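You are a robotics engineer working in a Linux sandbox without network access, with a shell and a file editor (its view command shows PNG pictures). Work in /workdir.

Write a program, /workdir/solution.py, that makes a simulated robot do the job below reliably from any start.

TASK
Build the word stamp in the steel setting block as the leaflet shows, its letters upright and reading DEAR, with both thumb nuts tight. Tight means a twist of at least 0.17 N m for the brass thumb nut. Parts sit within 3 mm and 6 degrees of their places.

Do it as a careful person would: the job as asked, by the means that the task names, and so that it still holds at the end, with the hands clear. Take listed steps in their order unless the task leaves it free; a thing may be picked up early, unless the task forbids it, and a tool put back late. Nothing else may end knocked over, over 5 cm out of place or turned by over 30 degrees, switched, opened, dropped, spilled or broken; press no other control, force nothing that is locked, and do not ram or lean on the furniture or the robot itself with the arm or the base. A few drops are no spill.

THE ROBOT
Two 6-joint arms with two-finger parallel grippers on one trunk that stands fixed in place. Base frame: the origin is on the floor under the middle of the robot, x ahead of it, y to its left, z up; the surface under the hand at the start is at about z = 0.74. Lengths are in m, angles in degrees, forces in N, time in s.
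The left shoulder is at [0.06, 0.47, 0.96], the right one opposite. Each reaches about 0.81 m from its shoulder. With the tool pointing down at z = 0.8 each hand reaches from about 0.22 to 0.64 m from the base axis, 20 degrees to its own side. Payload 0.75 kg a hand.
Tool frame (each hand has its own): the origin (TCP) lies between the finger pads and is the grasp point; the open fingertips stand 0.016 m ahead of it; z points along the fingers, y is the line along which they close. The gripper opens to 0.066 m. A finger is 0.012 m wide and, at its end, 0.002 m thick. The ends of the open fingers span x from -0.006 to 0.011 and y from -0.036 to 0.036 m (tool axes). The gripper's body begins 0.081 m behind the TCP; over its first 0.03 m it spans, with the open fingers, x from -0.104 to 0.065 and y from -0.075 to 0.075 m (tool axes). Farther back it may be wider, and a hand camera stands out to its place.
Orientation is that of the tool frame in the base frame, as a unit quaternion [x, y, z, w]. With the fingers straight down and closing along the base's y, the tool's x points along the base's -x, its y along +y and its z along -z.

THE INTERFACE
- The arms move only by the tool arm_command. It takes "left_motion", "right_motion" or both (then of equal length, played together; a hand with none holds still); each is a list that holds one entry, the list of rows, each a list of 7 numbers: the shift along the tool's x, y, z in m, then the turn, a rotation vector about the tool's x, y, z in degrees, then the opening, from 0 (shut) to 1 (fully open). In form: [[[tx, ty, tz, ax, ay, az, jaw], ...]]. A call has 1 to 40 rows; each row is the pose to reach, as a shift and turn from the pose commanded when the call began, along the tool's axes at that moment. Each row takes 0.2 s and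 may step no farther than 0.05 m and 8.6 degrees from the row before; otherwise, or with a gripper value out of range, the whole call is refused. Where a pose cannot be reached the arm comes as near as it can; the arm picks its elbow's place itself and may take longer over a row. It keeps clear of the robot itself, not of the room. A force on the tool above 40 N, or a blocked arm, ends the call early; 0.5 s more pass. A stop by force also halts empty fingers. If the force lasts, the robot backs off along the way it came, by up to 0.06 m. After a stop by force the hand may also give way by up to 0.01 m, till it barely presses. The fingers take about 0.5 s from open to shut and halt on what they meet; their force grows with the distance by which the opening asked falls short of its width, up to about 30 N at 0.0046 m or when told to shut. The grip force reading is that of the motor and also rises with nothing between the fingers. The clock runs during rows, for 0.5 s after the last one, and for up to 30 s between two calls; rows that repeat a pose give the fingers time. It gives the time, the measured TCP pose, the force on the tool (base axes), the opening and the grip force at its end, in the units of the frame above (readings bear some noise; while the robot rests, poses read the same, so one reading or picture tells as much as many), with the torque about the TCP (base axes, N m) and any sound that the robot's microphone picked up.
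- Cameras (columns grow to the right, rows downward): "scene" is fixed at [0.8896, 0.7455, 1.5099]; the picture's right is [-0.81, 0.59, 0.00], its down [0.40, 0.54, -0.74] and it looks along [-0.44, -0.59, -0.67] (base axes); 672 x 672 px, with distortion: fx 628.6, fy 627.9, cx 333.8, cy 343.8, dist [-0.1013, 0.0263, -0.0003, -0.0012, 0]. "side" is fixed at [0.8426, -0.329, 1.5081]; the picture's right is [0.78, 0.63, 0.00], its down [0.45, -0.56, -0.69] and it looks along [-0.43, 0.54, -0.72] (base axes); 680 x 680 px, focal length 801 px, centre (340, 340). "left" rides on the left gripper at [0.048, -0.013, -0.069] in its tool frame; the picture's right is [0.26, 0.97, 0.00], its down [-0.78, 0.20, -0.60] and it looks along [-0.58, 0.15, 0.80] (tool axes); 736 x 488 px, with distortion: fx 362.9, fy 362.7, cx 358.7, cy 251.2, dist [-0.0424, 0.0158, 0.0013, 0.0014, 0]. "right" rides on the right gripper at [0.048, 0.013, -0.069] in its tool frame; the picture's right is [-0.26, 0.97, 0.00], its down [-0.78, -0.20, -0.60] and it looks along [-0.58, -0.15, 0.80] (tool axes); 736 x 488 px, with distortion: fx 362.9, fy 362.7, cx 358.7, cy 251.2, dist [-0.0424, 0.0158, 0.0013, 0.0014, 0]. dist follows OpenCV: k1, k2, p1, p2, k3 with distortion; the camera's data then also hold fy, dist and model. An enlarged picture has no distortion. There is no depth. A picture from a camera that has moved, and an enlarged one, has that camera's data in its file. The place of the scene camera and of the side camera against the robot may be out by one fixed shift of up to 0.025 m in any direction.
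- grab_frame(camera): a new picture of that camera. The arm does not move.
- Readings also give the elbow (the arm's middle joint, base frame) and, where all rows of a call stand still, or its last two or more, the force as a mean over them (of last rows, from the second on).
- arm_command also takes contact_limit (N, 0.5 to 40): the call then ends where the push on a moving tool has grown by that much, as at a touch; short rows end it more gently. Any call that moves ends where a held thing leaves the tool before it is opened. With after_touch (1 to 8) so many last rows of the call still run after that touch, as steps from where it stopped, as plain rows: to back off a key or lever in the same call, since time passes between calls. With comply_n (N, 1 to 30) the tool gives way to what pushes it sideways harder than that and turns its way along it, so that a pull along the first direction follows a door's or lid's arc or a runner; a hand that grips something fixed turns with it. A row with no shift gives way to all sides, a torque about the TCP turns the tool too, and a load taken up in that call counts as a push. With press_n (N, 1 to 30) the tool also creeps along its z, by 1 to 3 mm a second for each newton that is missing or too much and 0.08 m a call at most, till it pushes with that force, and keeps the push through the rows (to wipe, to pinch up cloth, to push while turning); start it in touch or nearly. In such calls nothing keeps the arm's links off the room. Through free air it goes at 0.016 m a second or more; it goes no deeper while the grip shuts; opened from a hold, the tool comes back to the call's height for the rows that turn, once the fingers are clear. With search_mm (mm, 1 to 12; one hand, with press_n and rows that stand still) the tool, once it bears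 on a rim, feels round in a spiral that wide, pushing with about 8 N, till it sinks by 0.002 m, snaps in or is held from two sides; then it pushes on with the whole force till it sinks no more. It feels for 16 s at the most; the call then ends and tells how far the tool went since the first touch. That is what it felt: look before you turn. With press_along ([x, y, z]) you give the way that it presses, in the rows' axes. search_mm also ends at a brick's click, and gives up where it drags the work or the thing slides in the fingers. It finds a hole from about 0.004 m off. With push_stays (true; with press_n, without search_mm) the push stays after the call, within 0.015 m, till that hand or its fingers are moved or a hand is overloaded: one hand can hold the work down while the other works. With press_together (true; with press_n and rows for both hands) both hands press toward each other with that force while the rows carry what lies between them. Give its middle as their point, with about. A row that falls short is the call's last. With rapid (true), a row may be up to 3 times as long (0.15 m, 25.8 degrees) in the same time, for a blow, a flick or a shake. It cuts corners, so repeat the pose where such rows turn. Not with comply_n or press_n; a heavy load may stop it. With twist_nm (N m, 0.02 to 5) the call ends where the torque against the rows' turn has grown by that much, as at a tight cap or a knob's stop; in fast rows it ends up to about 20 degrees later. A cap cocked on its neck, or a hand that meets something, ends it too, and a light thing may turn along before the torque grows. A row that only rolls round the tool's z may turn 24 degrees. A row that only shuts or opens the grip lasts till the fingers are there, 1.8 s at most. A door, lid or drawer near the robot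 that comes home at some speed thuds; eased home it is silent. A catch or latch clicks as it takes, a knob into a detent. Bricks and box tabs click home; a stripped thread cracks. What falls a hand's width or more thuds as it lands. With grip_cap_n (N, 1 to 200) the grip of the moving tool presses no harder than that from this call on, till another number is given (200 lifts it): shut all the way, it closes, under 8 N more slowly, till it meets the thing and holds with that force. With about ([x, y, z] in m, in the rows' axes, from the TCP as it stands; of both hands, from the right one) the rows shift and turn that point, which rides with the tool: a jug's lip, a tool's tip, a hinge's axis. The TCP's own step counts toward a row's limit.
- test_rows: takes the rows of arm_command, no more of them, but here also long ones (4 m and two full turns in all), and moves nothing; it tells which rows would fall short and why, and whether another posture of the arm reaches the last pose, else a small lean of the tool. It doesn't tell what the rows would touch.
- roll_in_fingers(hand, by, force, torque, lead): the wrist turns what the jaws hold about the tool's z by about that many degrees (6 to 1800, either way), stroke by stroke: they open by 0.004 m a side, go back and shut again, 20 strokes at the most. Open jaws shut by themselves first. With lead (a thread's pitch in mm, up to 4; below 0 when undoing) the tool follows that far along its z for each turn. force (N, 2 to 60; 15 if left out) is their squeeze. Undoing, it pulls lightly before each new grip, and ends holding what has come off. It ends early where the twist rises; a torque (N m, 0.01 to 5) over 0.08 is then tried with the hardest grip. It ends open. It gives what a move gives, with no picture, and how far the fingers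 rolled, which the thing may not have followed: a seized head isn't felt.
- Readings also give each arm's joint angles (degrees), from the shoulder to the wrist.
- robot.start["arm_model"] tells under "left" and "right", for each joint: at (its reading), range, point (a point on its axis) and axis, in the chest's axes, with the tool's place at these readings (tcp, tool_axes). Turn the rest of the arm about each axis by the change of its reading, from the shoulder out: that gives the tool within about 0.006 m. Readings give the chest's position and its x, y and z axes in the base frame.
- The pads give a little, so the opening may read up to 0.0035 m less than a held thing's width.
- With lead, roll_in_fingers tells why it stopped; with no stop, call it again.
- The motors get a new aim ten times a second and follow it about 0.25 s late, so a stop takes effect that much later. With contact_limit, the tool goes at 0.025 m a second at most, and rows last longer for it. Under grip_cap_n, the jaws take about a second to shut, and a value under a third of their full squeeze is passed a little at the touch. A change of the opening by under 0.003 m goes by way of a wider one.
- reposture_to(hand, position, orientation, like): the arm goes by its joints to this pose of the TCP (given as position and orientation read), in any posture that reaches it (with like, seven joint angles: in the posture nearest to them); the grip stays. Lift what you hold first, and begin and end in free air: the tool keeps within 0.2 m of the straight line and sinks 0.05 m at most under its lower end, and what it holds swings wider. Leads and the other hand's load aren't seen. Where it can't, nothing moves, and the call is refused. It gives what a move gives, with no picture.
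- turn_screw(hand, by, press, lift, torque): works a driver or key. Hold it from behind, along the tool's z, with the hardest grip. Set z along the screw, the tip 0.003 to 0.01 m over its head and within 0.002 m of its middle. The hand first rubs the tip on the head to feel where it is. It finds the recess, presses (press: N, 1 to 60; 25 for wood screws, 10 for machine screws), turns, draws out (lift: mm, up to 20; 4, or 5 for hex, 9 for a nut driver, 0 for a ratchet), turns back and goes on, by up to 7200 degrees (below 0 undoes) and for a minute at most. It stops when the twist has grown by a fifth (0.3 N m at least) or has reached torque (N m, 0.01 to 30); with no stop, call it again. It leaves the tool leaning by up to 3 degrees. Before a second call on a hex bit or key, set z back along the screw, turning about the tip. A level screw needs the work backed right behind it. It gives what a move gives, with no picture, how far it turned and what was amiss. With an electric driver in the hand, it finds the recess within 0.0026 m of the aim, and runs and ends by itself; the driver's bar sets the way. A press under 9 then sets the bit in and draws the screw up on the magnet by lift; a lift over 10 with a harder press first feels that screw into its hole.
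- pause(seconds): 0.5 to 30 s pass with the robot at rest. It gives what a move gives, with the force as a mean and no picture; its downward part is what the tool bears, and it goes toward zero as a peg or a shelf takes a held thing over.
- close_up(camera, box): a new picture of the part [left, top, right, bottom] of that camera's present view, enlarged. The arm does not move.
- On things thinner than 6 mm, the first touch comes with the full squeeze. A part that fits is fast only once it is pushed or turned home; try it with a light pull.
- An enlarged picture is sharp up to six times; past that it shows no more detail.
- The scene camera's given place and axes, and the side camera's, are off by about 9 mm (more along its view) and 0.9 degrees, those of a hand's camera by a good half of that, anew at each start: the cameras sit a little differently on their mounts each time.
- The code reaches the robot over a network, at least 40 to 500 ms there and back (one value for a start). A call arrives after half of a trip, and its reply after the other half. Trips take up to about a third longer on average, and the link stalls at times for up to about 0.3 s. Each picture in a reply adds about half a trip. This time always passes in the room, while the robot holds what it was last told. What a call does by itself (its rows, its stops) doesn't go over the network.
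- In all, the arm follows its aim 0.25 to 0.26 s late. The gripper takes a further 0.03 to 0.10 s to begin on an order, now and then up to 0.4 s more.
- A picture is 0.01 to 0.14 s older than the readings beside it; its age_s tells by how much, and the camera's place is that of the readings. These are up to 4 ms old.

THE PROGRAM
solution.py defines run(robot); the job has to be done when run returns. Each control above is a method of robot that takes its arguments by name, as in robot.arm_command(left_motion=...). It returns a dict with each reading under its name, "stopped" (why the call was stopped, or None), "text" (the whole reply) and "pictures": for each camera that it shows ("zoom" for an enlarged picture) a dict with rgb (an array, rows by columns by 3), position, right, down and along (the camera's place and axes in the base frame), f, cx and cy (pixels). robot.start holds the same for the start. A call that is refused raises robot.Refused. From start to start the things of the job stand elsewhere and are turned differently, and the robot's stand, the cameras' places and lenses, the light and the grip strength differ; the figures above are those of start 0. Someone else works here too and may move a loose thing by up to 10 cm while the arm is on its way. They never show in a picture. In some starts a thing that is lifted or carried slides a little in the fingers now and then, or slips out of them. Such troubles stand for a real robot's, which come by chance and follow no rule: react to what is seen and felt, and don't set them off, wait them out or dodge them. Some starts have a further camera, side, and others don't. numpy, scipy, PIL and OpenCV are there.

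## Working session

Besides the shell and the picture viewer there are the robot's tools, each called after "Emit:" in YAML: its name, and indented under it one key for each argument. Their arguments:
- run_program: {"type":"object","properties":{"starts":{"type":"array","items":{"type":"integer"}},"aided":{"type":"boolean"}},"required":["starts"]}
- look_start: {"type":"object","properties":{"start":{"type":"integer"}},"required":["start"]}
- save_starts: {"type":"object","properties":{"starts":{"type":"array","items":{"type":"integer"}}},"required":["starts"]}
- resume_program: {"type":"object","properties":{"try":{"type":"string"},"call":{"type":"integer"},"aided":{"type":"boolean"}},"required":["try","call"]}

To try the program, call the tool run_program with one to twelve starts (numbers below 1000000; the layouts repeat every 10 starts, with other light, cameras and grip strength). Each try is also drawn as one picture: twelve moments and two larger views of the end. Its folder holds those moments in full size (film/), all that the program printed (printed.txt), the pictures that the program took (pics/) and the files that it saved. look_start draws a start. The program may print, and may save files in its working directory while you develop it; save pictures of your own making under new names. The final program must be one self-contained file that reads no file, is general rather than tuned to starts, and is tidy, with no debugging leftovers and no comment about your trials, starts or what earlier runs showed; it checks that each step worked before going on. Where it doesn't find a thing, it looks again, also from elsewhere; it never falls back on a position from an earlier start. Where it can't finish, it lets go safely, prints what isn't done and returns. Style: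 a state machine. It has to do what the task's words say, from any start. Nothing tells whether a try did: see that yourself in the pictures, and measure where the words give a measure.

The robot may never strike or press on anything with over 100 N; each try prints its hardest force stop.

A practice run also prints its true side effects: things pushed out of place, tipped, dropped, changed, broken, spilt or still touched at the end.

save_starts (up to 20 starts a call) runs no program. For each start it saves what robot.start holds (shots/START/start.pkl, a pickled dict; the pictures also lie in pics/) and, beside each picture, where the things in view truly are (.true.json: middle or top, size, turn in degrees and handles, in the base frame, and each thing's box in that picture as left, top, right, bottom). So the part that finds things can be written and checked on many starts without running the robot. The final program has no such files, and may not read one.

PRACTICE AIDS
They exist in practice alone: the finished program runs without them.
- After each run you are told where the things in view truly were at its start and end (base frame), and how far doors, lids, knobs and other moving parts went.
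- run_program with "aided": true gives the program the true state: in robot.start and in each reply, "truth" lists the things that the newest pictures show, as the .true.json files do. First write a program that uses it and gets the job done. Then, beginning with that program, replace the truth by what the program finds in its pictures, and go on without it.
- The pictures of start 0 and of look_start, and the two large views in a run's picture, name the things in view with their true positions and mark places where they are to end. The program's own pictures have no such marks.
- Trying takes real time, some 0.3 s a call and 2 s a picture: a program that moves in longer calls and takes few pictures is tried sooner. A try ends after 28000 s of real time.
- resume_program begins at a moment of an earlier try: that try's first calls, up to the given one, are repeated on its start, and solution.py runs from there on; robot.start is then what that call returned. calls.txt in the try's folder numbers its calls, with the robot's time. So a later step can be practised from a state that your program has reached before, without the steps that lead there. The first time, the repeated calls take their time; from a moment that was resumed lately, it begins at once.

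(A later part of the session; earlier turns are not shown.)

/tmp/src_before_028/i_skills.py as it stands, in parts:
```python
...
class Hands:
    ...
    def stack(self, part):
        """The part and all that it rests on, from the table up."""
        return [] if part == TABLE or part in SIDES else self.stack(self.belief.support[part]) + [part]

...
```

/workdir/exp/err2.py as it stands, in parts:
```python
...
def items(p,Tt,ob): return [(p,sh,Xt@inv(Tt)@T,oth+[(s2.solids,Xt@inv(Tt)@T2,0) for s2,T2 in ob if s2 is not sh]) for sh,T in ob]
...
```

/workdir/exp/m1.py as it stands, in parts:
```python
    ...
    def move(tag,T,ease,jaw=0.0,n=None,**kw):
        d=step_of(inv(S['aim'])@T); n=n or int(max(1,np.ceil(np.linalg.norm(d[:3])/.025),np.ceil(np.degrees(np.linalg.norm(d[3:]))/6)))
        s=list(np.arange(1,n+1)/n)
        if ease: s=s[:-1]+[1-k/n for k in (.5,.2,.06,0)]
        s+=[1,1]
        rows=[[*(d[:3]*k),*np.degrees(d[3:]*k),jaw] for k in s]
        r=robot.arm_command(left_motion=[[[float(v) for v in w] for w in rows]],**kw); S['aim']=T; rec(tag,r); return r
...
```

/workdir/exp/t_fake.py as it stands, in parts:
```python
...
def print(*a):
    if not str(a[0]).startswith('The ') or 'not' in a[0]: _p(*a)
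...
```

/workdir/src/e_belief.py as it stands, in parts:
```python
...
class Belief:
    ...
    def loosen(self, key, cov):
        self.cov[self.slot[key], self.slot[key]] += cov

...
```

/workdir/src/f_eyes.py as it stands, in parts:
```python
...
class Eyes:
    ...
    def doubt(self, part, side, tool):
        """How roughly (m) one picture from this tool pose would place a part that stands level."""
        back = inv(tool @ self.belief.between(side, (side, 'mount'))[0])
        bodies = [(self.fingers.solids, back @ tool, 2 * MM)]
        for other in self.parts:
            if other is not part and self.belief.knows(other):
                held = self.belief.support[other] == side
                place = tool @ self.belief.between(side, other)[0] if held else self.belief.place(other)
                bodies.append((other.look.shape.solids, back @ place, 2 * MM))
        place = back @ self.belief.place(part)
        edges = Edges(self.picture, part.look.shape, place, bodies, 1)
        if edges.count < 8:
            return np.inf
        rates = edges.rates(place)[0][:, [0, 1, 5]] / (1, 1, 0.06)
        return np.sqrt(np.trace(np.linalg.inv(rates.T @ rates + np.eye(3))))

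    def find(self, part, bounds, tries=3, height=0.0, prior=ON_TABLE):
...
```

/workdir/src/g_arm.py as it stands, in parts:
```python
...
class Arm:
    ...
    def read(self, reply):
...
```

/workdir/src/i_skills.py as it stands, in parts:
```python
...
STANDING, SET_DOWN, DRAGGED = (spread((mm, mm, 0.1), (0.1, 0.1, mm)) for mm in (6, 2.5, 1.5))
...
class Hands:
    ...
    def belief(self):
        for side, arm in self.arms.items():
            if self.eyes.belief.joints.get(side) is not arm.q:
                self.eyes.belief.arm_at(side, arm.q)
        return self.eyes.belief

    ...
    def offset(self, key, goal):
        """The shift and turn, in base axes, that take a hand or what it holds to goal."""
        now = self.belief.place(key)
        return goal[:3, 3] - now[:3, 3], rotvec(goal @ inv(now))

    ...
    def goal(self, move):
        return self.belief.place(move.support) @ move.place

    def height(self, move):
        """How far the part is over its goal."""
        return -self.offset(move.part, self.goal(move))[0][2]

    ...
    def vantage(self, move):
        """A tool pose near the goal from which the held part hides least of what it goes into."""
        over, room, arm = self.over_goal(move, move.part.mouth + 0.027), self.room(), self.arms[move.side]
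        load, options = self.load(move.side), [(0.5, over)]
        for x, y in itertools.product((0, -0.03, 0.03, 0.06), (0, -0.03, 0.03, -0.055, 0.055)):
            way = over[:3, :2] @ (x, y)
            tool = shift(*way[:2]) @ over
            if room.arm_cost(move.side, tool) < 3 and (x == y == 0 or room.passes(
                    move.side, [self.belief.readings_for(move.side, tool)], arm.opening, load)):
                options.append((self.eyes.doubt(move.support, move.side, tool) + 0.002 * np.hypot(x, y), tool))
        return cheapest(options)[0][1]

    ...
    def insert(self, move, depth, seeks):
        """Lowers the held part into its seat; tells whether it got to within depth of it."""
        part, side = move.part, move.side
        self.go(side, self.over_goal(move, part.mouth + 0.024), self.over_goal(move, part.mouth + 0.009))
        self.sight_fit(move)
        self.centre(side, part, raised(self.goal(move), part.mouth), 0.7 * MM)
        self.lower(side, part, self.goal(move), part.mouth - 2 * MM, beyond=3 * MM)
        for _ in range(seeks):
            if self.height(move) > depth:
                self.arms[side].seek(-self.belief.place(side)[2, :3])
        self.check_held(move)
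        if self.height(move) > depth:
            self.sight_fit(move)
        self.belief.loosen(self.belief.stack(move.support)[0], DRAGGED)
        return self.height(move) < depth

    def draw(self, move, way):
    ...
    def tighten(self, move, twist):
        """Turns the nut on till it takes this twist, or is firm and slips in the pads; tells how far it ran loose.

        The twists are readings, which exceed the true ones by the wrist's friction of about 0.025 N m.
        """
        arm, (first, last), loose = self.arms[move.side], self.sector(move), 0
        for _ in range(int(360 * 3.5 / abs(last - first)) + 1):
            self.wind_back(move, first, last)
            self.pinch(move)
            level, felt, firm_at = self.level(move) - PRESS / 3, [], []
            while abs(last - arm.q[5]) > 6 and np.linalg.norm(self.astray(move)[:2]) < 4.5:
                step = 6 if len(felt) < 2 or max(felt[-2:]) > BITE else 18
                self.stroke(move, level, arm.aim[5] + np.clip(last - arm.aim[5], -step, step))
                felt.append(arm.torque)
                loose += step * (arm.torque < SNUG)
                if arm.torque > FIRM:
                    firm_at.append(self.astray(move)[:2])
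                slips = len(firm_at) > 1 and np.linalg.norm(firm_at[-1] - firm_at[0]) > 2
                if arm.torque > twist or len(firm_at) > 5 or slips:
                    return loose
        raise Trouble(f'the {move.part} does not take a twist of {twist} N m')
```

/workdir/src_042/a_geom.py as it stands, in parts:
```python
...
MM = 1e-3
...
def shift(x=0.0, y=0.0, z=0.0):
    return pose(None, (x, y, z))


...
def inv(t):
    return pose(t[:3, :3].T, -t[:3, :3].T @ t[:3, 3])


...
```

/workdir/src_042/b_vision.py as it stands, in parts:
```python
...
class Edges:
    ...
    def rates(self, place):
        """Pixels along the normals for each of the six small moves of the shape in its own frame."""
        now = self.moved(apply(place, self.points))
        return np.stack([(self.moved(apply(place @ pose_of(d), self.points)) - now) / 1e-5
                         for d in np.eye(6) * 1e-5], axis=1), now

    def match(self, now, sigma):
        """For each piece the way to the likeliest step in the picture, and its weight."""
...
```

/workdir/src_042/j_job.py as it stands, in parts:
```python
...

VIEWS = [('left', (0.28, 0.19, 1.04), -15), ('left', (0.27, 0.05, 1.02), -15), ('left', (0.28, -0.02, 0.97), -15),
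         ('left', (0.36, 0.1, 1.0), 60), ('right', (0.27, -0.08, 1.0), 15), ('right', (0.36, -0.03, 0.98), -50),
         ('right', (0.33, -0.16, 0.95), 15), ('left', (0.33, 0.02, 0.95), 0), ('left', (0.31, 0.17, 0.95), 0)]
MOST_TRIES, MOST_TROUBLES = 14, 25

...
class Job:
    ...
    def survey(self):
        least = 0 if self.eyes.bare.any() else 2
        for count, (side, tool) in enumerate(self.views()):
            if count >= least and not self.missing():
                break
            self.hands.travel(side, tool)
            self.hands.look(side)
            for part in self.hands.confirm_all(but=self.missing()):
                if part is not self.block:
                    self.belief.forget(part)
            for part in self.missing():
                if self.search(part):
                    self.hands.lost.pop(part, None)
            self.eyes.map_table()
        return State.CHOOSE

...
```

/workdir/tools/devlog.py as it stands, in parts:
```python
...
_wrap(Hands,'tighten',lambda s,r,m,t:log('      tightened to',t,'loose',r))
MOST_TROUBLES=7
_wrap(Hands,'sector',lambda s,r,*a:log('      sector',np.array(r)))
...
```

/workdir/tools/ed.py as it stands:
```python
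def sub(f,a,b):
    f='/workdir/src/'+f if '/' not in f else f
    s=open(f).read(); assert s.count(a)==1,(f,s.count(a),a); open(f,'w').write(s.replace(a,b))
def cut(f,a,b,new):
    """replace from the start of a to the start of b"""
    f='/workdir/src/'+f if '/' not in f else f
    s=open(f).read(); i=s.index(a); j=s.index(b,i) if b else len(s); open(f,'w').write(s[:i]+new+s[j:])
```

```bash
cd /workdir; python - <<'E'
exec(open('tools/ed.py').read())
cut('src/j_job.py',"VIEWS = [","MOST_TRIES,","""VIEWS = [('left', (0.28, 0.19, 1.04), -15), ('left', (0.27, 0.05, 1.02), -15), ('left', (0.36, 0.1, 1.0), 60),
         ('right', (0.27, -0.08, 1.0), 15), ('right', (0.36, -0.03, 0.98), -50), ('right', (0.33, -0.16, 0.95), 15),
         ('left', (0.28, -0.02, 0.97), -15), ('left', (0.33, 0.02, 0.95), 0), ('left', (0.31, 0.17, 0.95), 0)]
""")
sub('src/j_job.py',"least = 0 if self.eyes.bare.any() else 2","least = 0 if self.eyes.bare.any() else 5")
sub('src/i_skills.py',"""        for x, y in itertools.product((0, -0.03, 0.03, 0.06), (0, -0.03, 0.03, -0.055, 0.055)):
            way = over[:3, :2] @ (x, y)
            tool = shift(*way[:2]) @ over
""","""        for x, y, z in itertools.product((0, -0.03, 0.03, 0.06), (0, -0.03, 0.03, -0.055, 0.055), (0, 0.025)):
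            way = over[:3, :2] @ (x, y)
            tool = shift(*way[:2], z) @ over
""")
sub('src/f_eyes.py',"""        return np.sqrt(np.trace(np.linalg.inv(rates.T @ rates + np.eye(3))))
""","""        hidden = max(0.0, 0.25 - edges.count / edges.possible)
        return np.sqrt(np.trace(np.linalg.inv(rates.T @ rates + np.eye(3)))) + 0.01 * hidden
""")
sub('src/i_skills.py',"""        return self.height(move) < depth
""","""        return self.height(move) < depth and np.linalg.norm(self.offset(part, self.goal(move))[0][:2]) < 4 * MM
""")
sub('src/i_skills.py',"""                if arm.torque > twist or len(firm_at) > 5 or slips:
""","""                if arm.torque > twist or len(firm_at) > 5 or slips:
                    self.belief.loosen(self.belief.stack(move.part)[0], DRAGGED)
""")
E
sed -n 1,12p src/j_job.py; grep -h -B3 "inserted True" runs/042_start1*/log.txt | grep "off " | awk '{print}' | cut -c1-80 | python -c "
import sys,re,numpy as np
L={}
for l in sys.stdin:
    m=re.match(r'\s+off (.*?) \[(.*?)\]',l); v=np.array(m[2].split(),float); L.setdefault(m[1].split()[-1] if 'nut' in m[1] else m[1].split()[0],[]).append(np.hypot(*v[:2]))
for k,v in L.items(): print(k,len(v),np.percentile(v,[50,90,100]).round(1))
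"; for l in 2 7; do python exp/t_fake.py $l | tail -1; done
```

```text
# ---------------------------------------------------------------- the job

VIEWS = [('left', (0.28, 0.19, 1.04), -15), ('left', (0.27, 0.05, 1.02), -15), ('left', (0.36, 0.1, 1.0), 60),
         ('right', (0.27, -0.08, 1.0), 15), ('right', (0.36, -0.03, 0.98), -50), ('right', (0.33, -0.16, 0.95), 15),
         ('left', (0.28, -0.02, 0.97), -15), ('left', (0.33, 0.02, 0.95), 0), ('left', (0.31, 0.17, 0.95), 0)]
MOST_TRIES, MOST_TROUBLES = 14, 25


class State(enum.Enum):
    RISE, SURVEY, CHOOSE, PICK, SET_DOWN, INSERT, VERIFY, DRAW, SCREW, INSPECT, RECOVER, RETREAT, END = range(13)
frame 23 [1.8 2.9 3.4]
letter 79 [1.7 2.9 3.7]
handle 28 [1.8 2.7 3.8]
nut 46 [1.9 2.4 3.7]
layout 2 calls 427 sim 910 cpu 45 stretch 582 drawn [-27.35  26.46   0.  ]
layout 7 calls 552 sim 1154 cpu 35 stretch 577 drawn [-33.32  11.98   0.  ]
```

```bash
cd /workdir; sed -i 's/self.goal(move))\[0\]\[:2\]) < 4 \* MM/self.goal(move))[0][:2]) < 6 * MM/' src/i_skills.py; grep -n "< 6 \* MM" src/i_skills.py; sed -i 's/^MOST_TROUBLES=7/MOST_TROUBLES=9/' tools/devlog.py; cp -r src src_043; python tools/build.py z tools/devlog.py
```

```text
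303:        return self.height(move) < depth and np.linalg.norm(self.offset(part, self.goal(move))[0][:2]) < 6 * MM
2260 lines
```

Emit:
run_program:
  starts: [146,147,148,149,150,151,152,153,154,155,156,157]

```text
start 146: the program ran to its end; ended at 1181 s after 547 calls; force stops 0; side effects: none; picture: runs/043_start146/film.png
truly, at the start (base frame, m): steel setting block middle [0.474, 0.08, 0.748], turned -65.0 degrees; letter frame middle [0.367, 0.163, 0.765], turned -89.0 degrees; letter block middle [0.318, -0.09, 0.756], turned 80.0 degrees; letter block middle [0.312, 0.153, 0.756], turned -144.0 degrees; letter block middle [0.311, 0.249, 0.756], turned -99.0 degrees; letter block middle [0.501, 0.249, 0.756], turned -115.0 degrees; red stamp handle middle [0.292, 0.038, 0.768], turned -107.0 degrees; brass thumb nut middle [0.368, -0.029, 0.747], turned 172.0 degrees; brass thumb nut middle [0.318, -0.164, 0.747], turned -78.0 degrees; teal cipher disc middle [0.39, -0.205, 0.746], turned 12.0 degrees; white end cap middle [0.315, -0.215, 0.75], turned 90.0 degrees; yellow cipher disc middle [0.47, -0.205, 0.746], turned 137.0 degrees; red cipher disc middle [0.39, -0.285, 0.746], turned -176.0 degrees; steel knurled nut middle [0.312, -0.29, 0.747], turned 90.0 degrees; purple cipher disc middle [0.47, -0.285, 0.746], turned -82.0 degrees; pencil middle [0.621, -0.04, 0.827], turned 91.0 degrees
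truly, at the end (base frame, m): steel setting block middle [0.446, 0.106, 0.748], turned -66.0 degrees; letter frame middle [0.446, 0.106, 0.775], turned -66.0 degrees; letter block middle [0.432, 0.135, 0.763], turned -66.0 degrees; letter block middle [0.441, 0.116, 0.763], turned -66.0 degrees; letter block middle [0.45, 0.096, 0.763], turned -66.0 degrees; letter block middle [0.459, 0.076, 0.763], turned -67.0 degrees; red stamp handle middle [0.446, 0.106, 0.807], turned -66.0 degrees; brass thumb nut middle [0.468, 0.057, 0.795], turned 87.0 degrees; brass thumb nut middle [0.424, 0.155, 0.795], turned 172.0 degrees; steel knurled nut middle [0.312, -0.29, 0.747], turned 90.0 degrees; stamp leaflet middle [0.387, 0.502, 0.873], turned -90.0 degrees; maple bridge middle [0.33, -0.405, 0.745], turned -87.0 degrees; white end cap middle [0.315, -0.215, 0.75], turned 90.0 degrees; red cipher disc middle [0.39, -0.285, 0.746], turned -176.0 degrees; green iron foot middle [0.435, -0.405, 0.81], turned -90.0 degrees; teal cipher disc middle [0.39, -0.205, 0.746], turned 12.0 degrees
truly, parts that move: ink pad lid turns from 0 (shut) to 178 (open) degrees: 178 at the start, 178 to 178 on the way, 178 at the end
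The frame is put in place.
The letter D is put in place.
The letter E is put in place.
The letter A is put in place.
The letter R is put in place.
The handle is put in place.
The first nut is put in place.
The first nut is run down.
The second nut is put in place.
The second nut is made snug.
The first nut is tightened.
The second nut is tightened.

start 147: the program ran to its end; ended at 1151 s after 420 calls; force stops 0; side effects: none; picture: runs/043_start147/film.png
truly, at the start (base frame, m): steel setting block middle [0.484, 0.0, 0.748], turned 73.0 degrees; letter frame middle [0.376, -0.013, 0.765], turned -85.0 degrees; letter block middle [0.367, -0.132, 0.756], turned 178.0 degrees; letter block middle [0.457, 0.168, 0.756], turned -2.0 degrees; letter block middle [0.357, 0.22, 0.756], turned 70.0 degrees; letter block middle [0.32, 0.022, 0.756], turned -90.0 degrees; red stamp handle middle [0.298, 0.152, 0.768], turned 98.0 degrees; brass thumb nut middle [0.374, 0.097, 0.747], turned -16.0 degrees; brass thumb nut middle [0.293, -0.093, 0.747], turned 112.0 degrees; white end cap middle [0.315, -0.215, 0.75], turned 90.0 degrees; teal cipher disc middle [0.39, -0.205, 0.746], turned 12.0 degrees; yellow cipher disc middle [0.47, -0.205, 0.746], turned 137.0 degrees; steel knurled nut middle [0.312, -0.29, 0.747], turned 90.0 degrees; red cipher disc middle [0.39, -0.285, 0.746], turned -176.0 degrees; pencil middle [0.621, -0.04, 0.827], turned 91.0 degrees; purple cipher disc middle [0.47, -0.285, 0.746], turned -82.0 degrees
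truly, at the end (base frame, m): steel setting block middle [0.458, 0.016, 0.748], turned 75.0 degrees; letter frame middle [0.458, 0.016, 0.775], turned -105.0 degrees; letter block middle [0.467, 0.046, 0.763], turned -106.0 degrees; letter block middle [0.461, 0.026, 0.763], turned -105.0 degrees; letter block middle [0.455, 0.005, 0.763], turned -105.0 degrees; letter block middle [0.45, -0.016, 0.763], turned -105.0 degrees; red stamp handle middle [0.458, 0.015, 0.807], turned -105.0 degrees; brass thumb nut middle [0.433, 0.095, 0.753], turned 87.0 degrees; brass thumb nut middle [0.293, -0.093, 0.747], turned 112.0 degrees; stamp leaflet middle [0.379, 0.492, 0.873], turned -93.0 degrees; steel knurled nut middle [0.312, -0.29, 0.747], turned 90.0 degrees; maple bridge middle [0.33, -0.405, 0.745], turned -87.0 degrees; white end cap middle [0.315, -0.215, 0.75], turned 90.0 degrees; red cipher disc middle [0.39, -0.285, 0.746], turned -176.0 degrees; green iron foot middle [0.435, -0.405, 0.81], turned -90.0 degrees; teal cipher disc middle [0.39, -0.205, 0.746], turned 12.0 degrees
truly, parts that move: ink pad lid turns from 0 (shut) to 178 (open) degrees: 178 at the start, 178 to 178 on the way, 178 at the end
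insert: the right arm was stopped: stopped in row 14 (right hand): the held thing left the tool; the commanded pose is now the measured one
The frame is put in place.
The letter D is put in place.
The letter E is put in place.
The letter A is put in place.
The letter R is put in place.
verify: the handle is not where it was left
The handle is put in place.
insert: the left arm was stopped: stopped in row 17 (left hand): the held thing left the tool; the commanded pose is now the measured one
pick: the first nut is not where it was
choose: not found: [first nut]
pick: the first nut is not where it was
pick: the first nut is not where it was
pick: the first nut is not where it was
pick: the first nut is not where it was
Not done: the first nut is not put in place.
Not done: the first nut is not run down.
Not done: the second nut is not put in place.
Not done: the second nut is not made snug.
Not done: the first nut is not tightened.
Not done: the second nut is not tightened.

start 148: the program ran to its end; ended at 520 s after 186 calls; force stops 0; side effects: none; picture: runs/043_start148/film.png
truly, at the start (base frame, m): steel setting block middle [0.426, 0.14, 0.748], turned -123.0 degrees; letter frame middle [0.292, -0.003, 0.765], turned -77.0 degrees; letter block middle [0.395, 0.329, 0.756], turned 22.0 degrees; letter block middle [0.503, 0.303, 0.756], turned -89.0 degrees; letter block middle [0.32, 0.335, 0.756], turned -1.0 degrees; letter block middle [0.418, 0.258, 0.756], turned 48.0 degrees; red stamp handle middle [0.299, 0.215, 0.768], turned -84.0 degrees; brass thumb nut middle [0.412, 0.015, 0.747], turned -77.0 degrees; brass thumb nut middle [0.517, -0.003, 0.747], turned 36.0 degrees; white end cap middle [0.315, -0.115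, 0.75], turned 90.0 degrees; stamp leaflet middle [0.367, 0.595, 0.873], turned -91.0 degrees; teal cipher disc middle [0.39, -0.105, 0.746], turned 12.0 degrees; steel knurled nut middle [0.312, -0.19, 0.747], turned 90.0 degrees; yellow cipher disc middle [0.47, -0.105, 0.746], turned 137.0 degrees; red cipher disc middle [0.39, -0.185, 0.746], turned -176.0 degrees; purple cipher disc middle [0.47, -0.185, 0.746], turned -82.0 degrees
truly, at the end (base frame, m): steel setting block middle [0.426, 0.14, 0.748], turned -123.0 degrees; letter frame middle [0.426, 0.14, 0.775], turned -122.0 degrees; letter block middle [0.443, 0.167, 0.763], turned -122.0 degrees; letter block middle [0.503, 0.303, 0.756], turned -89.0 degrees; letter block middle [0.32, 0.335, 0.756], turned -1.0 degrees; letter block middle [0.418, 0.258, 0.756], turned 48.0 degrees; red stamp handle middle [0.299, 0.215, 0.768], turned -84.0 degrees; brass thumb nut middle [0.412, 0.015, 0.747], turned -77.0 degrees; brass thumb nut middle [0.517, -0.003, 0.747], turned 36.0 degrees; maple bridge middle [0.33, -0.305, 0.745], turned -87.0 degrees; brass post middle [0.472, -0.441, 0.799], turned 90.0 degrees; steel knurled nut middle [0.312, -0.19, 0.747], turned 90.0 degrees; green iron foot middle [0.435, -0.305, 0.81], turned -90.0 degrees; white cipher disc middle [0.39, -0.455, 0.746], turned -129.0 degrees; brass post middle [0.472, -0.489, 0.799], turned 90.0 degrees; stamp leaflet middle [0.367, 0.595, 0.873], turned -91.0 degrees
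truly, parts that move: ink pad lid turns from 0 (shut) to 178 (open) degrees: 178 at the start, 178 to 178 on the way, 178 at the end
The frame is put in place.
The letter D is put in place.
choose: not found: [letter E]
choose: not found: [letter E]
choose: not found: [letter E]
Not done: the letter E is not put in place.
Not done: the letter A is not put in place.
Not done: the letter R is not put in place.
Not done: the handle is not put in place.
Not done: the first nut is not put in place.
Not done: the first nut is not run down.
Not done: the second nut is not put in place.
Not done: the second nut is not made snug.
Not done: the first nut is not tightened.
Not done: the second nut is not tightened.

start 149: the program ran to its end; ended at 1243 s after 570 calls; force stops 0; side effects: none; picture: runs/043_start149/film.png
truly, at the start (base frame, m): steel setting block middle [0.455, 0.17, 0.748], turned -90.0 degrees; letter frame middle [0.369, 0.102, 0.765], turned -89.0 degrees; letter block middle [0.516, 0.213, 0.756], turned -138.0 degrees; letter block middle [0.376, 0.332, 0.756], turned 151.0 degrees; letter block middle [0.418, 0.019, 0.756], turned -170.0 degrees; letter block middle [0.492, 0.293, 0.756], turned 28.0 degrees; red stamp handle middle [0.307, 0.214, 0.768], turned -98.0 degrees; brass thumb nut middle [0.383, -0.03, 0.747], turned 19.0 degrees; brass thumb nut middle [0.489, 0.012, 0.747], turned -103.0 degrees; white end cap middle [0.315, -0.115, 0.75], turned 90.0 degrees; teal cipher disc middle [0.39, -0.105, 0.746], turned 12.0 degrees; steel knurled nut middle [0.312, -0.19, 0.747], turned 90.0 degrees; red cipher disc middle [0.39, -0.185, 0.746], turned -176.0 degrees; yellow cipher disc middle [0.47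, -0.105, 0.746], turned 137.0 degrees; used-up tape core middle [0.545, 0.32, 0.749], turned 90.0 degrees; stamp leaflet middle [0.367, 0.587, 0.873], turned -94.0 degrees
truly, at the end (base frame, m): steel setting block middle [0.455, 0.17, 0.748], turned -90.0 degrees; letter frame middle [0.455, 0.17, 0.775], turned -90.0 degrees; letter block middle [0.455, 0.203, 0.763], turned -90.0 degrees; letter block middle [0.455, 0.181, 0.763], turned -90.0 degrees; letter block middle [0.455, 0.16, 0.763], turned -90.0 degrees; letter block middle [0.455, 0.138, 0.763], turned -90.0 degrees; red stamp handle middle [0.455, 0.17, 0.807], turned -90.0 degrees; brass thumb nut middle [0.455, 0.224, 0.795], turned -82.0 degrees; brass thumb nut middle [0.454, 0.116, 0.795], turned 153.0 degrees; maple bridge middle [0.33, -0.305, 0.745], turned -87.0 degrees; brass post middle [0.472, -0.441, 0.799], turned 90.0 degrees; green iron foot middle [0.435, -0.305, 0.81], turned -90.0 degrees; steel knurled nut middle [0.312, -0.19, 0.747], turned 90.0 degrees; white cipher disc middle [0.39, -0.455, 0.746], turned -129.0 degrees; brass post middle [0.472, -0.489, 0.799], turned 90.0 degrees; stamp leaflet middle [0.367, 0.587, 0.873], turned -94.0 degrees
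truly, parts that move: ink pad lid turns from 0 (shut) to 178 (open) degrees: 178 at the start, 178 to 178 on the way, 178 at the end
The frame is put in place.
The letter D is put in place.
pick: the letter E is not where it was
The letter E is put in place.
The letter A is put in place.
The letter R is put in place.
The handle did not go in.
The handle is put in place.
The first nut is put in place.
The first nut is run down.
The second nut is put in place.
The second nut is made snug.
The first nut is tightened.
The second nut is tightened.

start 150: the program ran to its end; ended at 1442 s after 670 calls; force stops 0; side effects: none; picture: runs/043_start150/film.png
truly, at the start (base frame, m): steel setting block middle [0.481, 0.105, 0.748], turned -102.0 degrees; letter frame middle [0.368, 0.1, 0.765], turned 87.0 degrees; letter block middle [0.478, 0.227, 0.756], turned -171.0 degrees; letter block middle [0.331, -0.166, 0.756], turned -86.0 degrees; letter block middle [0.314, 0.216, 0.756], turned 6.0 degrees; letter block middle [0.297, -0.02, 0.756], turned -150.0 degrees; red stamp handle middle [0.493, -0.062, 0.768], turned 17.0 degrees; brass thumb nut middle [0.442, -0.136, 0.747], turned -88.0 degrees; brass thumb nut middle [0.289, 0.085, 0.747], turned -176.0 degrees; stamp leaflet middle [0.39, 0.479, 0.873], turned -90.0 degrees; teal cipher disc middle [0.39, -0.205, 0.746], turned 12.0 degrees; white end cap middle [0.315, -0.215, 0.75], turned 90.0 degrees; ink pad lid middle [0.571, 0.31, 0.743], turned to 178.0 degrees (shut 0.0, open 178.0); used-up tape core middle [0.545, 0.22, 0.749], turned 90.0 degrees; yellow cipher disc middle [0.47, -0.205, 0.746], turned 137.0 degrees; pencil middle [0.621, -0.039, 0.827], turned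 91.0 degrees
truly, at the end (base frame, m): steel setting block middle [0.472, 0.112, 0.748], turned -102.0 degrees; letter frame middle [0.472, 0.112, 0.775], turned 78.0 degrees; letter block middle [0.479, 0.144, 0.763], turned -102.0 degrees; letter block middle [0.474, 0.123, 0.763], turned -103.0 degrees; letter block middle [0.47, 0.102, 0.763], turned -102.0 degrees; letter block middle [0.465, 0.081, 0.763], turned -102.0 degrees; red stamp handle middle [0.472, 0.113, 0.807], turned 78.0 degrees; brass thumb nut middle [0.461, 0.06, 0.796], turned 60.0 degrees; brass thumb nut middle [0.483, 0.165, 0.795], turned 0.0 degrees; stamp leaflet middle [0.39, 0.479, 0.873], turned -90.0 degrees; steel knurled nut middle [0.312, -0.29, 0.747], turned 90.0 degrees; maple bridge middle [0.33, -0.405, 0.745], turned -87.0 degrees; white end cap middle [0.315, -0.215, 0.75], turned 90.0 degrees; red cipher disc middle [0.39, -0.285, 0.746], turned -176.0 degrees; green iron foot middle [0.435, -0.405, 0.81], turned -90.0 degrees; teal cipher disc middle [0.39, -0.205, 0.746], turned 12.0 degrees
truly, parts that move: ink pad lid turns from 0 (shut) to 178 (open) degrees: 178 at the start, 178 to 178 on the way, 178 at the end
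The frame is put in place.
The letter D is put in place.
The letter E is put in place.
The letter A is put in place.
The letter R is put in place.
The handle is put in place.
set_down: the right arm was stopped: stopped in row 10 (right hand): the held thing left the tool; the commanded pose is now the measured one
pick: the first nut is not where it was
The first nut is put in place.
The first nut is run down.
The second nut is put in place.
The second nut is made snug.
The first nut is tightened.
The second nut is tightened.

start 151: the program ran to its end; ended at 1191 s after 574 calls; force stops 0; side effects: none; picture: runs/043_start151/film.png
truly, at the start (base frame, m): steel setting block middle [0.456, 0.107, 0.748], turned -94.0 degrees; letter frame middle [0.28, -0.066, 0.765], turned -71.0 degrees; letter block middle [0.45, -0.036, 0.756], turned 113.0 degrees; letter block middle [0.439, 0.238, 0.756], turned -27.0 degrees; letter block middle [0.49, 0.248, 0.756], turned -174.0 degrees; letter block middle [0.44, 0.286, 0.756], turned -19.0 degrees; red stamp handle middle [0.308, 0.11, 0.768], turned -100.0 degrees; brass thumb nut middle [0.319, 0.267, 0.747], turned -33.0 degrees; brass thumb nut middle [0.372, 0.214, 0.747], turned -50.0 degrees; white end cap middle [0.315, -0.165, 0.75], turned 90.0 degrees; teal cipher disc middle [0.39, -0.155, 0.746], turned 12.0 degrees; used-up tape core middle [0.545, 0.27, 0.749], turned 90.0 degrees; stamp leaflet middle [0.378, 0.535, 0.873], turned -88.0 degrees; steel knurled nut middle [0.312, -0.24, 0.747], turned 90.0 degrees; yellow cipher disc middle [0.47, -0.155, 0.746], turned 137.0 degrees; red cipher disc middle [0.39, -0.235, 0.746], turned -176.0 degrees
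truly, at the end (base frame, m): steel setting block middle [0.454, 0.108, 0.748], turned -95.0 degrees; letter frame middle [0.454, 0.107, 0.775], turned -95.0 degrees; letter block middle [0.457, 0.139, 0.763], turned -95.0 degrees; letter block middle [0.455, 0.118, 0.763], turned -96.0 degrees; letter block middle [0.453, 0.096, 0.763], turned -96.0 degrees; letter block middle [0.451, 0.075, 0.763], turned -96.0 degrees; red stamp handle middle [0.454, 0.107, 0.807], turned -95.0 degrees; brass thumb nut middle [0.449, 0.053, 0.795], turned 122.0 degrees; brass thumb nut middle [0.459, 0.161, 0.795], turned -15.0 degrees; maple bridge middle [0.33, -0.355, 0.745], turned -87.0 degrees; steel knurled nut middle [0.312, -0.24, 0.747], turned 90.0 degrees; stamp leaflet middle [0.378, 0.535, 0.873], turned -88.0 degrees; green iron foot middle [0.435, -0.355, 0.81], turned -90.0 degrees; red cipher disc middle [0.39, -0.235, 0.746], turned -176.0 degrees; white end cap middle [0.315, -0.165, 0.75], turned 90.0 degrees; white cipher disc middle [0.39, -0.505, 0.746], turned -129.0 degrees
truly, parts that move: ink pad lid turns from 0 (shut) to 178 (open) degrees: 178 at the start, 178 to 178 on the way, 178 at the end
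The frame is put in place.
The letter D is put in place.
The letter E is put in place.
The letter A is put in place.
The letter R is put in place.
The handle is put in place.
The first nut is put in place.
The first nut is run down.
The second nut is put in place.
The second nut is made snug.
The first nut is tightened.
The second nut is tightened.

start 152: the program ran to its end; ended at 1276 s after 600 calls; force stops 0; side effects: none; picture: runs/043_start152/film.png
truly, at the start (base frame, m): steel setting block middle [0.479, 0.066, 0.748], turned -94.0 degrees; letter frame middle [0.399, 0.099, 0.765], turned -82.0 degrees; letter block middle [0.457, -0.047, 0.756], turned -80.0 degrees; letter block middle [0.48, 0.241, 0.756], turned 49.0 degrees; letter block middle [0.394, 0.221, 0.756], turned 143.0 degrees; letter block middle [0.457, 0.192, 0.756], turned 176.0 degrees; red stamp handle middle [0.315, 0.123, 0.768], turned -101.0 degrees; brass thumb nut middle [0.394, -0.058, 0.747], turned -11.0 degrees; brass thumb nut middle [0.388, -0.124, 0.747], turned -10.0 degrees; white end cap middle [0.315, -0.215, 0.75], turned 90.0 degrees; teal cipher disc middle [0.39, -0.205, 0.746], turned 12.0 degrees; used-up tape core middle [0.545, 0.22, 0.749], turned 90.0 degrees; stamp leaflet middle [0.367, 0.493, 0.873], turned -88.0 degrees; yellow cipher disc middle [0.47, -0.205, 0.746], turned 137.0 degrees; steel knurled nut middle [0.312, -0.29, 0.747], turned 90.0 degrees; red cipher disc middle [0.39, -0.285, 0.746], turned -176.0 degrees
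truly, at the end (base frame, m): steel setting block middle [0.451, 0.09, 0.748], turned -94.0 degrees; letter frame middle [0.451, 0.09, 0.775], turned -94.0 degrees; letter block middle [0.454, 0.123, 0.763], turned -95.0 degrees; letter block middle [0.452, 0.101, 0.763], turned -94.0 degrees; letter block middle [0.451, 0.079, 0.763], turned -94.0 degrees; letter block middle [0.449, 0.058, 0.763], turned -94.0 degrees; red stamp handle middle [0.451, 0.09, 0.807], turned -94.0 degrees; brass thumb nut middle [0.455, 0.144, 0.795], turned -38.0 degrees; brass thumb nut middle [0.447, 0.036, 0.795], turned 5.0 degrees; stamp leaflet middle [0.367, 0.493, 0.873], turned -88.0 degrees; steel knurled nut middle [0.312, -0.29, 0.747], turned 90.0 degrees; maple bridge middle [0.33, -0.405, 0.745], turned -87.0 degrees; white end cap middle [0.315, -0.215, 0.75], turned 90.0 degrees; red cipher disc middle [0.39, -0.285, 0.746], turned -176.0 degrees; green iron foot middle [0.435, -0.405, 0.81], turned -90.0 degrees; teal cipher disc middle [0.39, -0.205, 0.746], turned 12.0 degrees
truly, parts that move: ink pad lid turns from 0 (shut) to 178 (open) degrees: 178 at the start, 178 to 178 on the way, 178 at the end
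The frame is put in place.
The letter D is put in place.
The letter E is put in place.
The letter A is put in place.
The letter R is put in place.
The handle is put in place.
The first nut is put in place.
The first nut is run down.
The second nut is put in place.
The second nut is made snug.
The first nut is tightened.
The second nut is tightened.

start 153: the program ran to its end; ended at 1297 s after 606 calls; force stops 0; side effects: none; picture: runs/043_start153/film.png
truly, at the start (base frame, m): steel setting block middle [0.485, 0.052, 0.748], turned -107.0 degrees; letter frame middle [0.391, 0.09, 0.765], turned -86.0 degrees; letter block middle [0.406, -0.097, 0.756], turned 71.0 degrees; letter block middle [0.438, 0.228, 0.756], turned -71.0 degrees; letter block middle [0.301, 0.188, 0.756], turned -160.0 degrees; letter block middle [0.491, 0.183, 0.756], turned 106.0 degrees; red stamp handle middle [0.309, 0.091, 0.768], turned 79.0 degrees; brass thumb nut middle [0.356, -0.07, 0.747], turned 106.0 degrees; brass thumb nut middle [0.351, -0.132, 0.747], turned 167.0 degrees; used-up tape core middle [0.545, 0.22, 0.749], turned 90.0 degrees; white end cap middle [0.315, -0.215, 0.75], turned 90.0 degrees; teal cipher disc middle [0.39, -0.205, 0.746], turned 12.0 degrees; ink pad lid middle [0.571, 0.31, 0.743], turned to 178.0 degrees (shut 0.0, open 178.0); yellow cipher disc middle [0.47, -0.205, 0.746], turned 137.0 degrees; stamp leaflet middle [0.387, 0.502, 0.873], turned -90.0 degrees; steel knurled nut middle [0.312, -0.29, 0.747], turned 90.0 degrees
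truly, at the end (base frame, m): steel setting block middle [0.461, 0.023, 0.748], turned -107.0 degrees; letter frame middle [0.461, 0.023, 0.775], turned 73.0 degrees; letter block middle [0.47, 0.054, 0.763], turned -107.0 degrees; letter block middle [0.464, 0.033, 0.763], turned -107.0 degrees; letter block middle [0.458, 0.013, 0.763], turned -107.0 degrees; letter block middle [0.451, -0.008, 0.763], turned -107.0 degrees; red stamp handle middle [0.46, 0.023, 0.807], turned -107.0 degrees; brass thumb nut middle [0.477, 0.075, 0.795], turned 95.0 degrees; brass thumb nut middle [0.445, -0.029, 0.796], turned 167.0 degrees; steel knurled nut middle [0.312, -0.29, 0.747], turned 90.0 degrees; stamp leaflet middle [0.387, 0.502, 0.873], turned -90.0 degrees; maple bridge middle [0.33, -0.405, 0.745], turned -87.0 degrees; white end cap middle [0.315, -0.215, 0.75], turned 90.0 degrees; red cipher disc middle [0.39, -0.285, 0.746], turned -176.0 degrees; green iron foot middle [0.435, -0.405, 0.81], turned -90.0 degrees; teal cipher disc middle [0.39, -0.205, 0.746], turned 12.0 degrees
truly, parts that move: ink pad lid turns from 0 (shut) to 178 (open) degrees: 178 at the start, 178 to 178 on the way, 178 at the end
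The frame did not go in.
The frame is put in place.
The letter D is put in place.
The letter E is put in place.
The letter A is put in place.
The letter R is put in place.
insert: the left arm was stopped: stopped in row 15 (left hand): the held thing left the tool; the commanded pose is now the measured one
The handle is put in place.
The first nut is put in place.
The first nut is run down.
The second nut is put in place.
The second nut is made snug.
The first nut is tightened.
The second nut is tightened.

start 154: the program ran to its end; ended at 1555 s after 675 calls; force stops 0; side effects: none; picture: runs/043_start154/film.png
truly, at the start (base frame, m): steel setting block middle [0.497, 0.081, 0.748], turned -88.0 degrees; letter frame middle [0.393, 0.024, 0.765], turned -94.0 degrees; letter block middle [0.516, -0.073, 0.756], turned 40.0 degrees; letter block middle [0.369, 0.183, 0.756], turned 25.0 degrees; letter block middle [0.292, 0.137, 0.756], turned -59.0 degrees; letter block middle [0.374, 0.137, 0.756], turned 114.0 degrees; red stamp handle middle [0.312, 0.034, 0.768], turned 63.0 degrees; brass thumb nut middle [0.327, -0.171, 0.747], turned 82.0 degrees; brass thumb nut middle [0.459, -0.1, 0.747], turned 84.0 degrees; white end cap middle [0.315, -0.215, 0.75], turned 90.0 degrees; teal cipher disc middle [0.39, -0.205, 0.746], turned 12.0 degrees; yellow cipher disc middle [0.47, -0.205, 0.746], turned 137.0 degrees; steel knurled nut middle [0.312, -0.29, 0.747], turned 90.0 degrees; red cipher disc middle [0.39, -0.285, 0.746], turned -176.0 degrees; purple cipher disc middle [0.47, -0.285, 0.746], turned -82.0 degrees; pencil middle [0.621, -0.04, 0.827], turned 91.0 degrees
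truly, at the end (base frame, m): steel setting block middle [0.47, 0.104, 0.748], turned -87.0 degrees; letter frame middle [0.47, 0.104, 0.775], turned -88.0 degrees; letter block middle [0.469, 0.137, 0.763], turned -88.0 degrees; letter block middle [0.47, 0.115, 0.763], turned -88.0 degrees; letter block middle [0.47, 0.093, 0.763], turned -87.0 degrees; letter block middle [0.471, 0.072, 0.763], turned -87.0 degrees; red stamp handle middle [0.47, 0.104, 0.807], turned 92.0 degrees; brass thumb nut middle [0.472, 0.05, 0.795], turned -172.0 degrees; brass thumb nut middle [0.467, 0.158, 0.795], turned 42.0 degrees; stamp leaflet middle [0.378, 0.504, 0.873], turned -91.0 degrees; steel knurled nut middle [0.312, -0.29, 0.747], turned 90.0 degrees; maple bridge middle [0.33, -0.405, 0.745], turned -87.0 degrees; white end cap middle [0.315, -0.215, 0.75], turned 90.0 degrees; red cipher disc middle [0.39, -0.285, 0.746], turned -176.0 degrees; green iron foot middle [0.435, -0.405, 0.81], turned -90.0 degrees; teal cipher disc middle [0.39, -0.205, 0.746], turned 12.0 degrees
truly, parts that move: ink pad lid turns from 0 (shut) to 178 (open) degrees: 178 at the start, 178 to 178 on the way, 178 at the end
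The frame is put in place.
The letter D is put in place.
The letter E is put in place.
The letter A is put in place.
The letter R is put in place.
The handle is put in place.
insert: the left arm was stopped: stopped in row 17 (left hand): the held thing left the tool; the commanded pose is now the measured one
The first nut is put in place.
The first nut is run down.
set_down: the right arm was stopped: stopped in row 17 (right hand): the held thing left the tool; the commanded pose is now the measured one
The second nut is put in place.
The second nut is made snug.
The first nut is tightened.
The second nut is tightened.

start 155: the program ran to its end; ended at 1145 s after 554 calls; force stops 0; side effects: none; picture: runs/043_start155/film.png
truly, at the start (base frame, m): steel setting block middle [0.463, 0.152, 0.748], turned -91.0 degrees; letter frame middle [0.363, 0.138, 0.765], turned -86.0 degrees; letter block middle [0.407, -0.083, 0.756], turned 69.0 degrees; letter block middle [0.296, 0.093, 0.756], turned 25.0 degrees; letter block middle [0.427, 0.283, 0.756], turned 115.0 degrees; letter block middle [0.39, 0.24, 0.756], turned 1.0 degrees; red stamp handle middle [0.302, -0.036, 0.768], turned -97.0 degrees; brass thumb nut middle [0.461, 0.028, 0.747], turned -142.0 degrees; brass thumb nut middle [0.367, -0.006, 0.747], turned -155.0 degrees; white end cap middle [0.315, -0.165, 0.75], turned 90.0 degrees; teal cipher disc middle [0.39, -0.155, 0.746], turned 12.0 degrees; yellow cipher disc middle [0.47, -0.155, 0.746], turned 137.0 degrees; steel knurled nut middle [0.312, -0.24, 0.747], turned 90.0 degrees; red cipher disc middle [0.39, -0.235, 0.746], turned -176.0 degrees; used-up tape core middle [0.545, 0.27, 0.749],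 turned 90.0 degrees; purple cipher disc middle [0.47, -0.235, 0.746], turned -82.0 degrees
truly, at the end (base frame, m): steel setting block middle [0.462, 0.152, 0.748], turned -92.0 degrees; letter frame middle [0.461, 0.152, 0.775], turned -92.0 degrees; letter block middle [0.462, 0.184, 0.763], turned -92.0 degrees; letter block middle [0.462, 0.163, 0.763], turned -92.0 degrees; letter block middle [0.461, 0.141, 0.763], turned -93.0 degrees; letter block middle [0.46, 0.119, 0.763], turned -92.0 degrees; red stamp handle middle [0.461, 0.152, 0.807], turned -92.0 degrees; brass thumb nut middle [0.46, 0.098, 0.796], turned 65.0 degrees; brass thumb nut middle [0.463, 0.206, 0.795], turned 59.0 degrees; tape spool middle [0.617, 0.111, 0.784], turned 160.0 degrees; tape roll middle [0.621, 0.11, 0.783], turned 160.0 degrees; colored pencil middle [0.621, 0.027, 0.827], turned 89.0 degrees; colored pencil middle [0.621, 0.019, 0.826], turned 90.0 degrees; tape dispenser middle [0.618, 0.111, 0.768], turned 160.0 degrees; pencil middle [0.621, 0.01, 0.827], turned 91.0 degrees; used-up tape core middle [0.545, 0.27, 0.749], turned 90.0 degrees
truly, parts that move: ink pad lid turns from 0 (shut) to 178 (open) degrees: 178 at the start, 178 to 178 on the way, 178 at the end
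The frame is put in place.
The letter D is put in place.
The letter E is put in place.
The letter A is put in place.
The letter R is put in place.
insert: the left arm was stopped: stopped in row 4 (left hand): the held thing left the tool; the commanded pose is now the measured one
The handle is put in place.
The first nut is put in place.
The first nut is run down.
The second nut is put in place.
The second nut is made snug.
The first nut is tightened.
The second nut is tightened.
retreat: the left arm was stopped: it fell short

start 156: the program ran to its end; ended at 1406 s after 653 calls; force stops 0; side effects: none; picture: runs/043_start156/film.png
truly, at the start (base frame, m): steel setting block middle [0.474, 0.08, 0.748], turned -65.0 degrees; letter frame middle [0.367, 0.163, 0.765], turned -89.0 degrees; letter block middle [0.318, -0.09, 0.756], turned 80.0 degrees; letter block middle [0.312, 0.153, 0.756], turned -144.0 degrees; letter block middle [0.311, 0.249, 0.756], turned -99.0 degrees; letter block middle [0.501, 0.249, 0.756], turned -115.0 degrees; red stamp handle middle [0.292, 0.038, 0.768], turned -107.0 degrees; brass thumb nut middle [0.368, -0.029, 0.747], turned 172.0 degrees; brass thumb nut middle [0.318, -0.164, 0.747], turned -78.0 degrees; white end cap middle [0.315, -0.215, 0.75], turned 90.0 degrees; teal cipher disc middle [0.39, -0.205, 0.746], turned 12.0 degrees; steel knurled nut middle [0.312, -0.29, 0.747], turned 90.0 degrees; red cipher disc middle [0.39, -0.285, 0.746], turned -176.0 degrees; yellow cipher disc middle [0.47, -0.205, 0.746], turned 137.0 degrees; purple cipher disc middle [0.47, -0.285, 0.746], turned -82.0 degrees; pencil middle [0.621, -0.04, 0.827], turned 91.0 degrees
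truly, at the end (base frame, m): steel setting block middle [0.449, 0.105, 0.748], turned -66.0 degrees; letter frame middle [0.448, 0.105, 0.775], turned -66.0 degrees; letter block middle [0.435, 0.135, 0.763], turned -66.0 degrees; letter block middle [0.444, 0.115, 0.763], turned -66.0 degrees; letter block middle [0.453, 0.095, 0.763], turned -67.0 degrees; letter block middle [0.461, 0.076, 0.763], turned -66.0 degrees; red stamp handle middle [0.449, 0.105, 0.807], turned -66.0 degrees; brass thumb nut middle [0.47, 0.056, 0.795], turned 133.0 degrees; brass thumb nut middle [0.427, 0.154, 0.795], turned -12.0 degrees; steel knurled nut middle [0.312, -0.29, 0.747], turned 90.0 degrees; stamp leaflet middle [0.387, 0.502, 0.873], turned -90.0 degrees; maple bridge middle [0.33, -0.405, 0.745], turned -87.0 degrees; white end cap middle [0.315, -0.215, 0.75], turned 90.0 degrees; red cipher disc middle [0.39, -0.285, 0.746], turned -176.0 degrees; green iron foot middle [0.435, -0.405, 0.81], turned -90.0 degrees; teal cipher disc middle [0.39, -0.205, 0.746], turned 12.0 degrees
truly, parts that move: ink pad lid turns from 0 (shut) to 178 (open) degrees: 178 at the start, 178 to 178 on the way, 178 at the end
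The frame is put in place.
pick: the letter D is not where it was
The letter D is put in place.
The letter E is put in place.
The letter A is put in place.
The letter R is put in place.
The handle is put in place.
The first nut is put in place.
The first nut is run down.
set_down: the right arm was stopped: stopped in row 12 (right hand): the held thing left the tool; the commanded pose is now the measured one
The second nut is put in place.
The second nut is made snug.
The first nut is tightened.
The second nut is tightened.

start 157: the program ran to its end; ended at 1254 s after 554 calls; force stops 0; side effects: none; picture: runs/043_start157/film.png
truly, at the start (base frame, m): steel setting block middle [0.484, 0.0, 0.748], turned 73.0 degrees; letter frame middle [0.376, -0.012, 0.765], turned -85.0 degrees; letter block middle [0.367, -0.132, 0.756], turned 178.0 degrees; letter block middle [0.457, 0.168, 0.756], turned -2.0 degrees; letter block middle [0.357, 0.22, 0.756], turned 70.0 degrees; letter block middle [0.32, 0.022, 0.756], turned -90.0 degrees; red stamp handle middle [0.298, 0.153, 0.768], turned 98.0 degrees; brass thumb nut middle [0.374, 0.097, 0.747], turned -16.0 degrees; brass thumb nut middle [0.293, -0.093, 0.747], turned 112.0 degrees; used-up tape core middle [0.545, 0.22, 0.749], turned 90.0 degrees; stamp leaflet middle [0.378, 0.492, 0.873], turned -93.0 degrees; white end cap middle [0.315, -0.215, 0.75], turned 90.0 degrees; ink pad lid middle [0.571, 0.31, 0.743], turned to 178.0 degrees (shut 0.0, open 178.0); teal cipher disc middle [0.39, -0.205, 0.746], turned 12.0 degrees; tape spool middle [0.617, 0.062, 0.784], turned 160.0 degrees; tape roll middle [0.621, 0.06, 0.783], turned 160.0 degrees
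truly, at the end (base frame, m): steel setting block middle [0.456, 0.016, 0.748], turned 75.0 degrees; letter frame middle [0.456, 0.016, 0.775], turned -106.0 degrees; letter block middle [0.465, 0.047, 0.763], turned -106.0 degrees; letter block middle [0.459, 0.027, 0.763], turned -106.0 degrees; letter block middle [0.453, 0.006, 0.763], turned -106.0 degrees; letter block middle [0.447, -0.015, 0.763], turned -106.0 degrees; red stamp handle middle [0.456, 0.016, 0.807], turned -106.0 degrees; brass thumb nut middle [0.471, 0.068, 0.795], turned -90.0 degrees; brass thumb nut middle [0.441, -0.036, 0.795], turned 21.0 degrees; stamp leaflet middle [0.378, 0.492, 0.873], turned -93.0 degrees; steel knurled nut middle [0.312, -0.29, 0.747], turned 90.0 degrees; maple bridge middle [0.33, -0.405, 0.745], turned -87.0 degrees; white end cap middle [0.315, -0.215, 0.75], turned 90.0 degrees; red cipher disc middle [0.39, -0.285, 0.746], turned -176.0 degrees; green iron foot middle [0.435, -0.405, 0.81], turned -90.0 degrees; teal cipher disc middle [0.39, -0.205, 0.746], turned 12.0 degrees
truly, parts that move: ink pad lid turns from 0 (shut) to 178 (open) degrees: 178 at the start, 178 to 178 on the way, 178 at the end
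The frame is put in place.
pick: the letter D is not where it was
The letter D is put in place.
The letter E is put in place.
The letter A is put in place.
The letter R is put in place.
The handle is put in place.
The first nut is put in place.
The first nut is run down.
The second nut is put in place.
The second nut is made snug.
The first nut is tightened.
The second nut is tightened.
```

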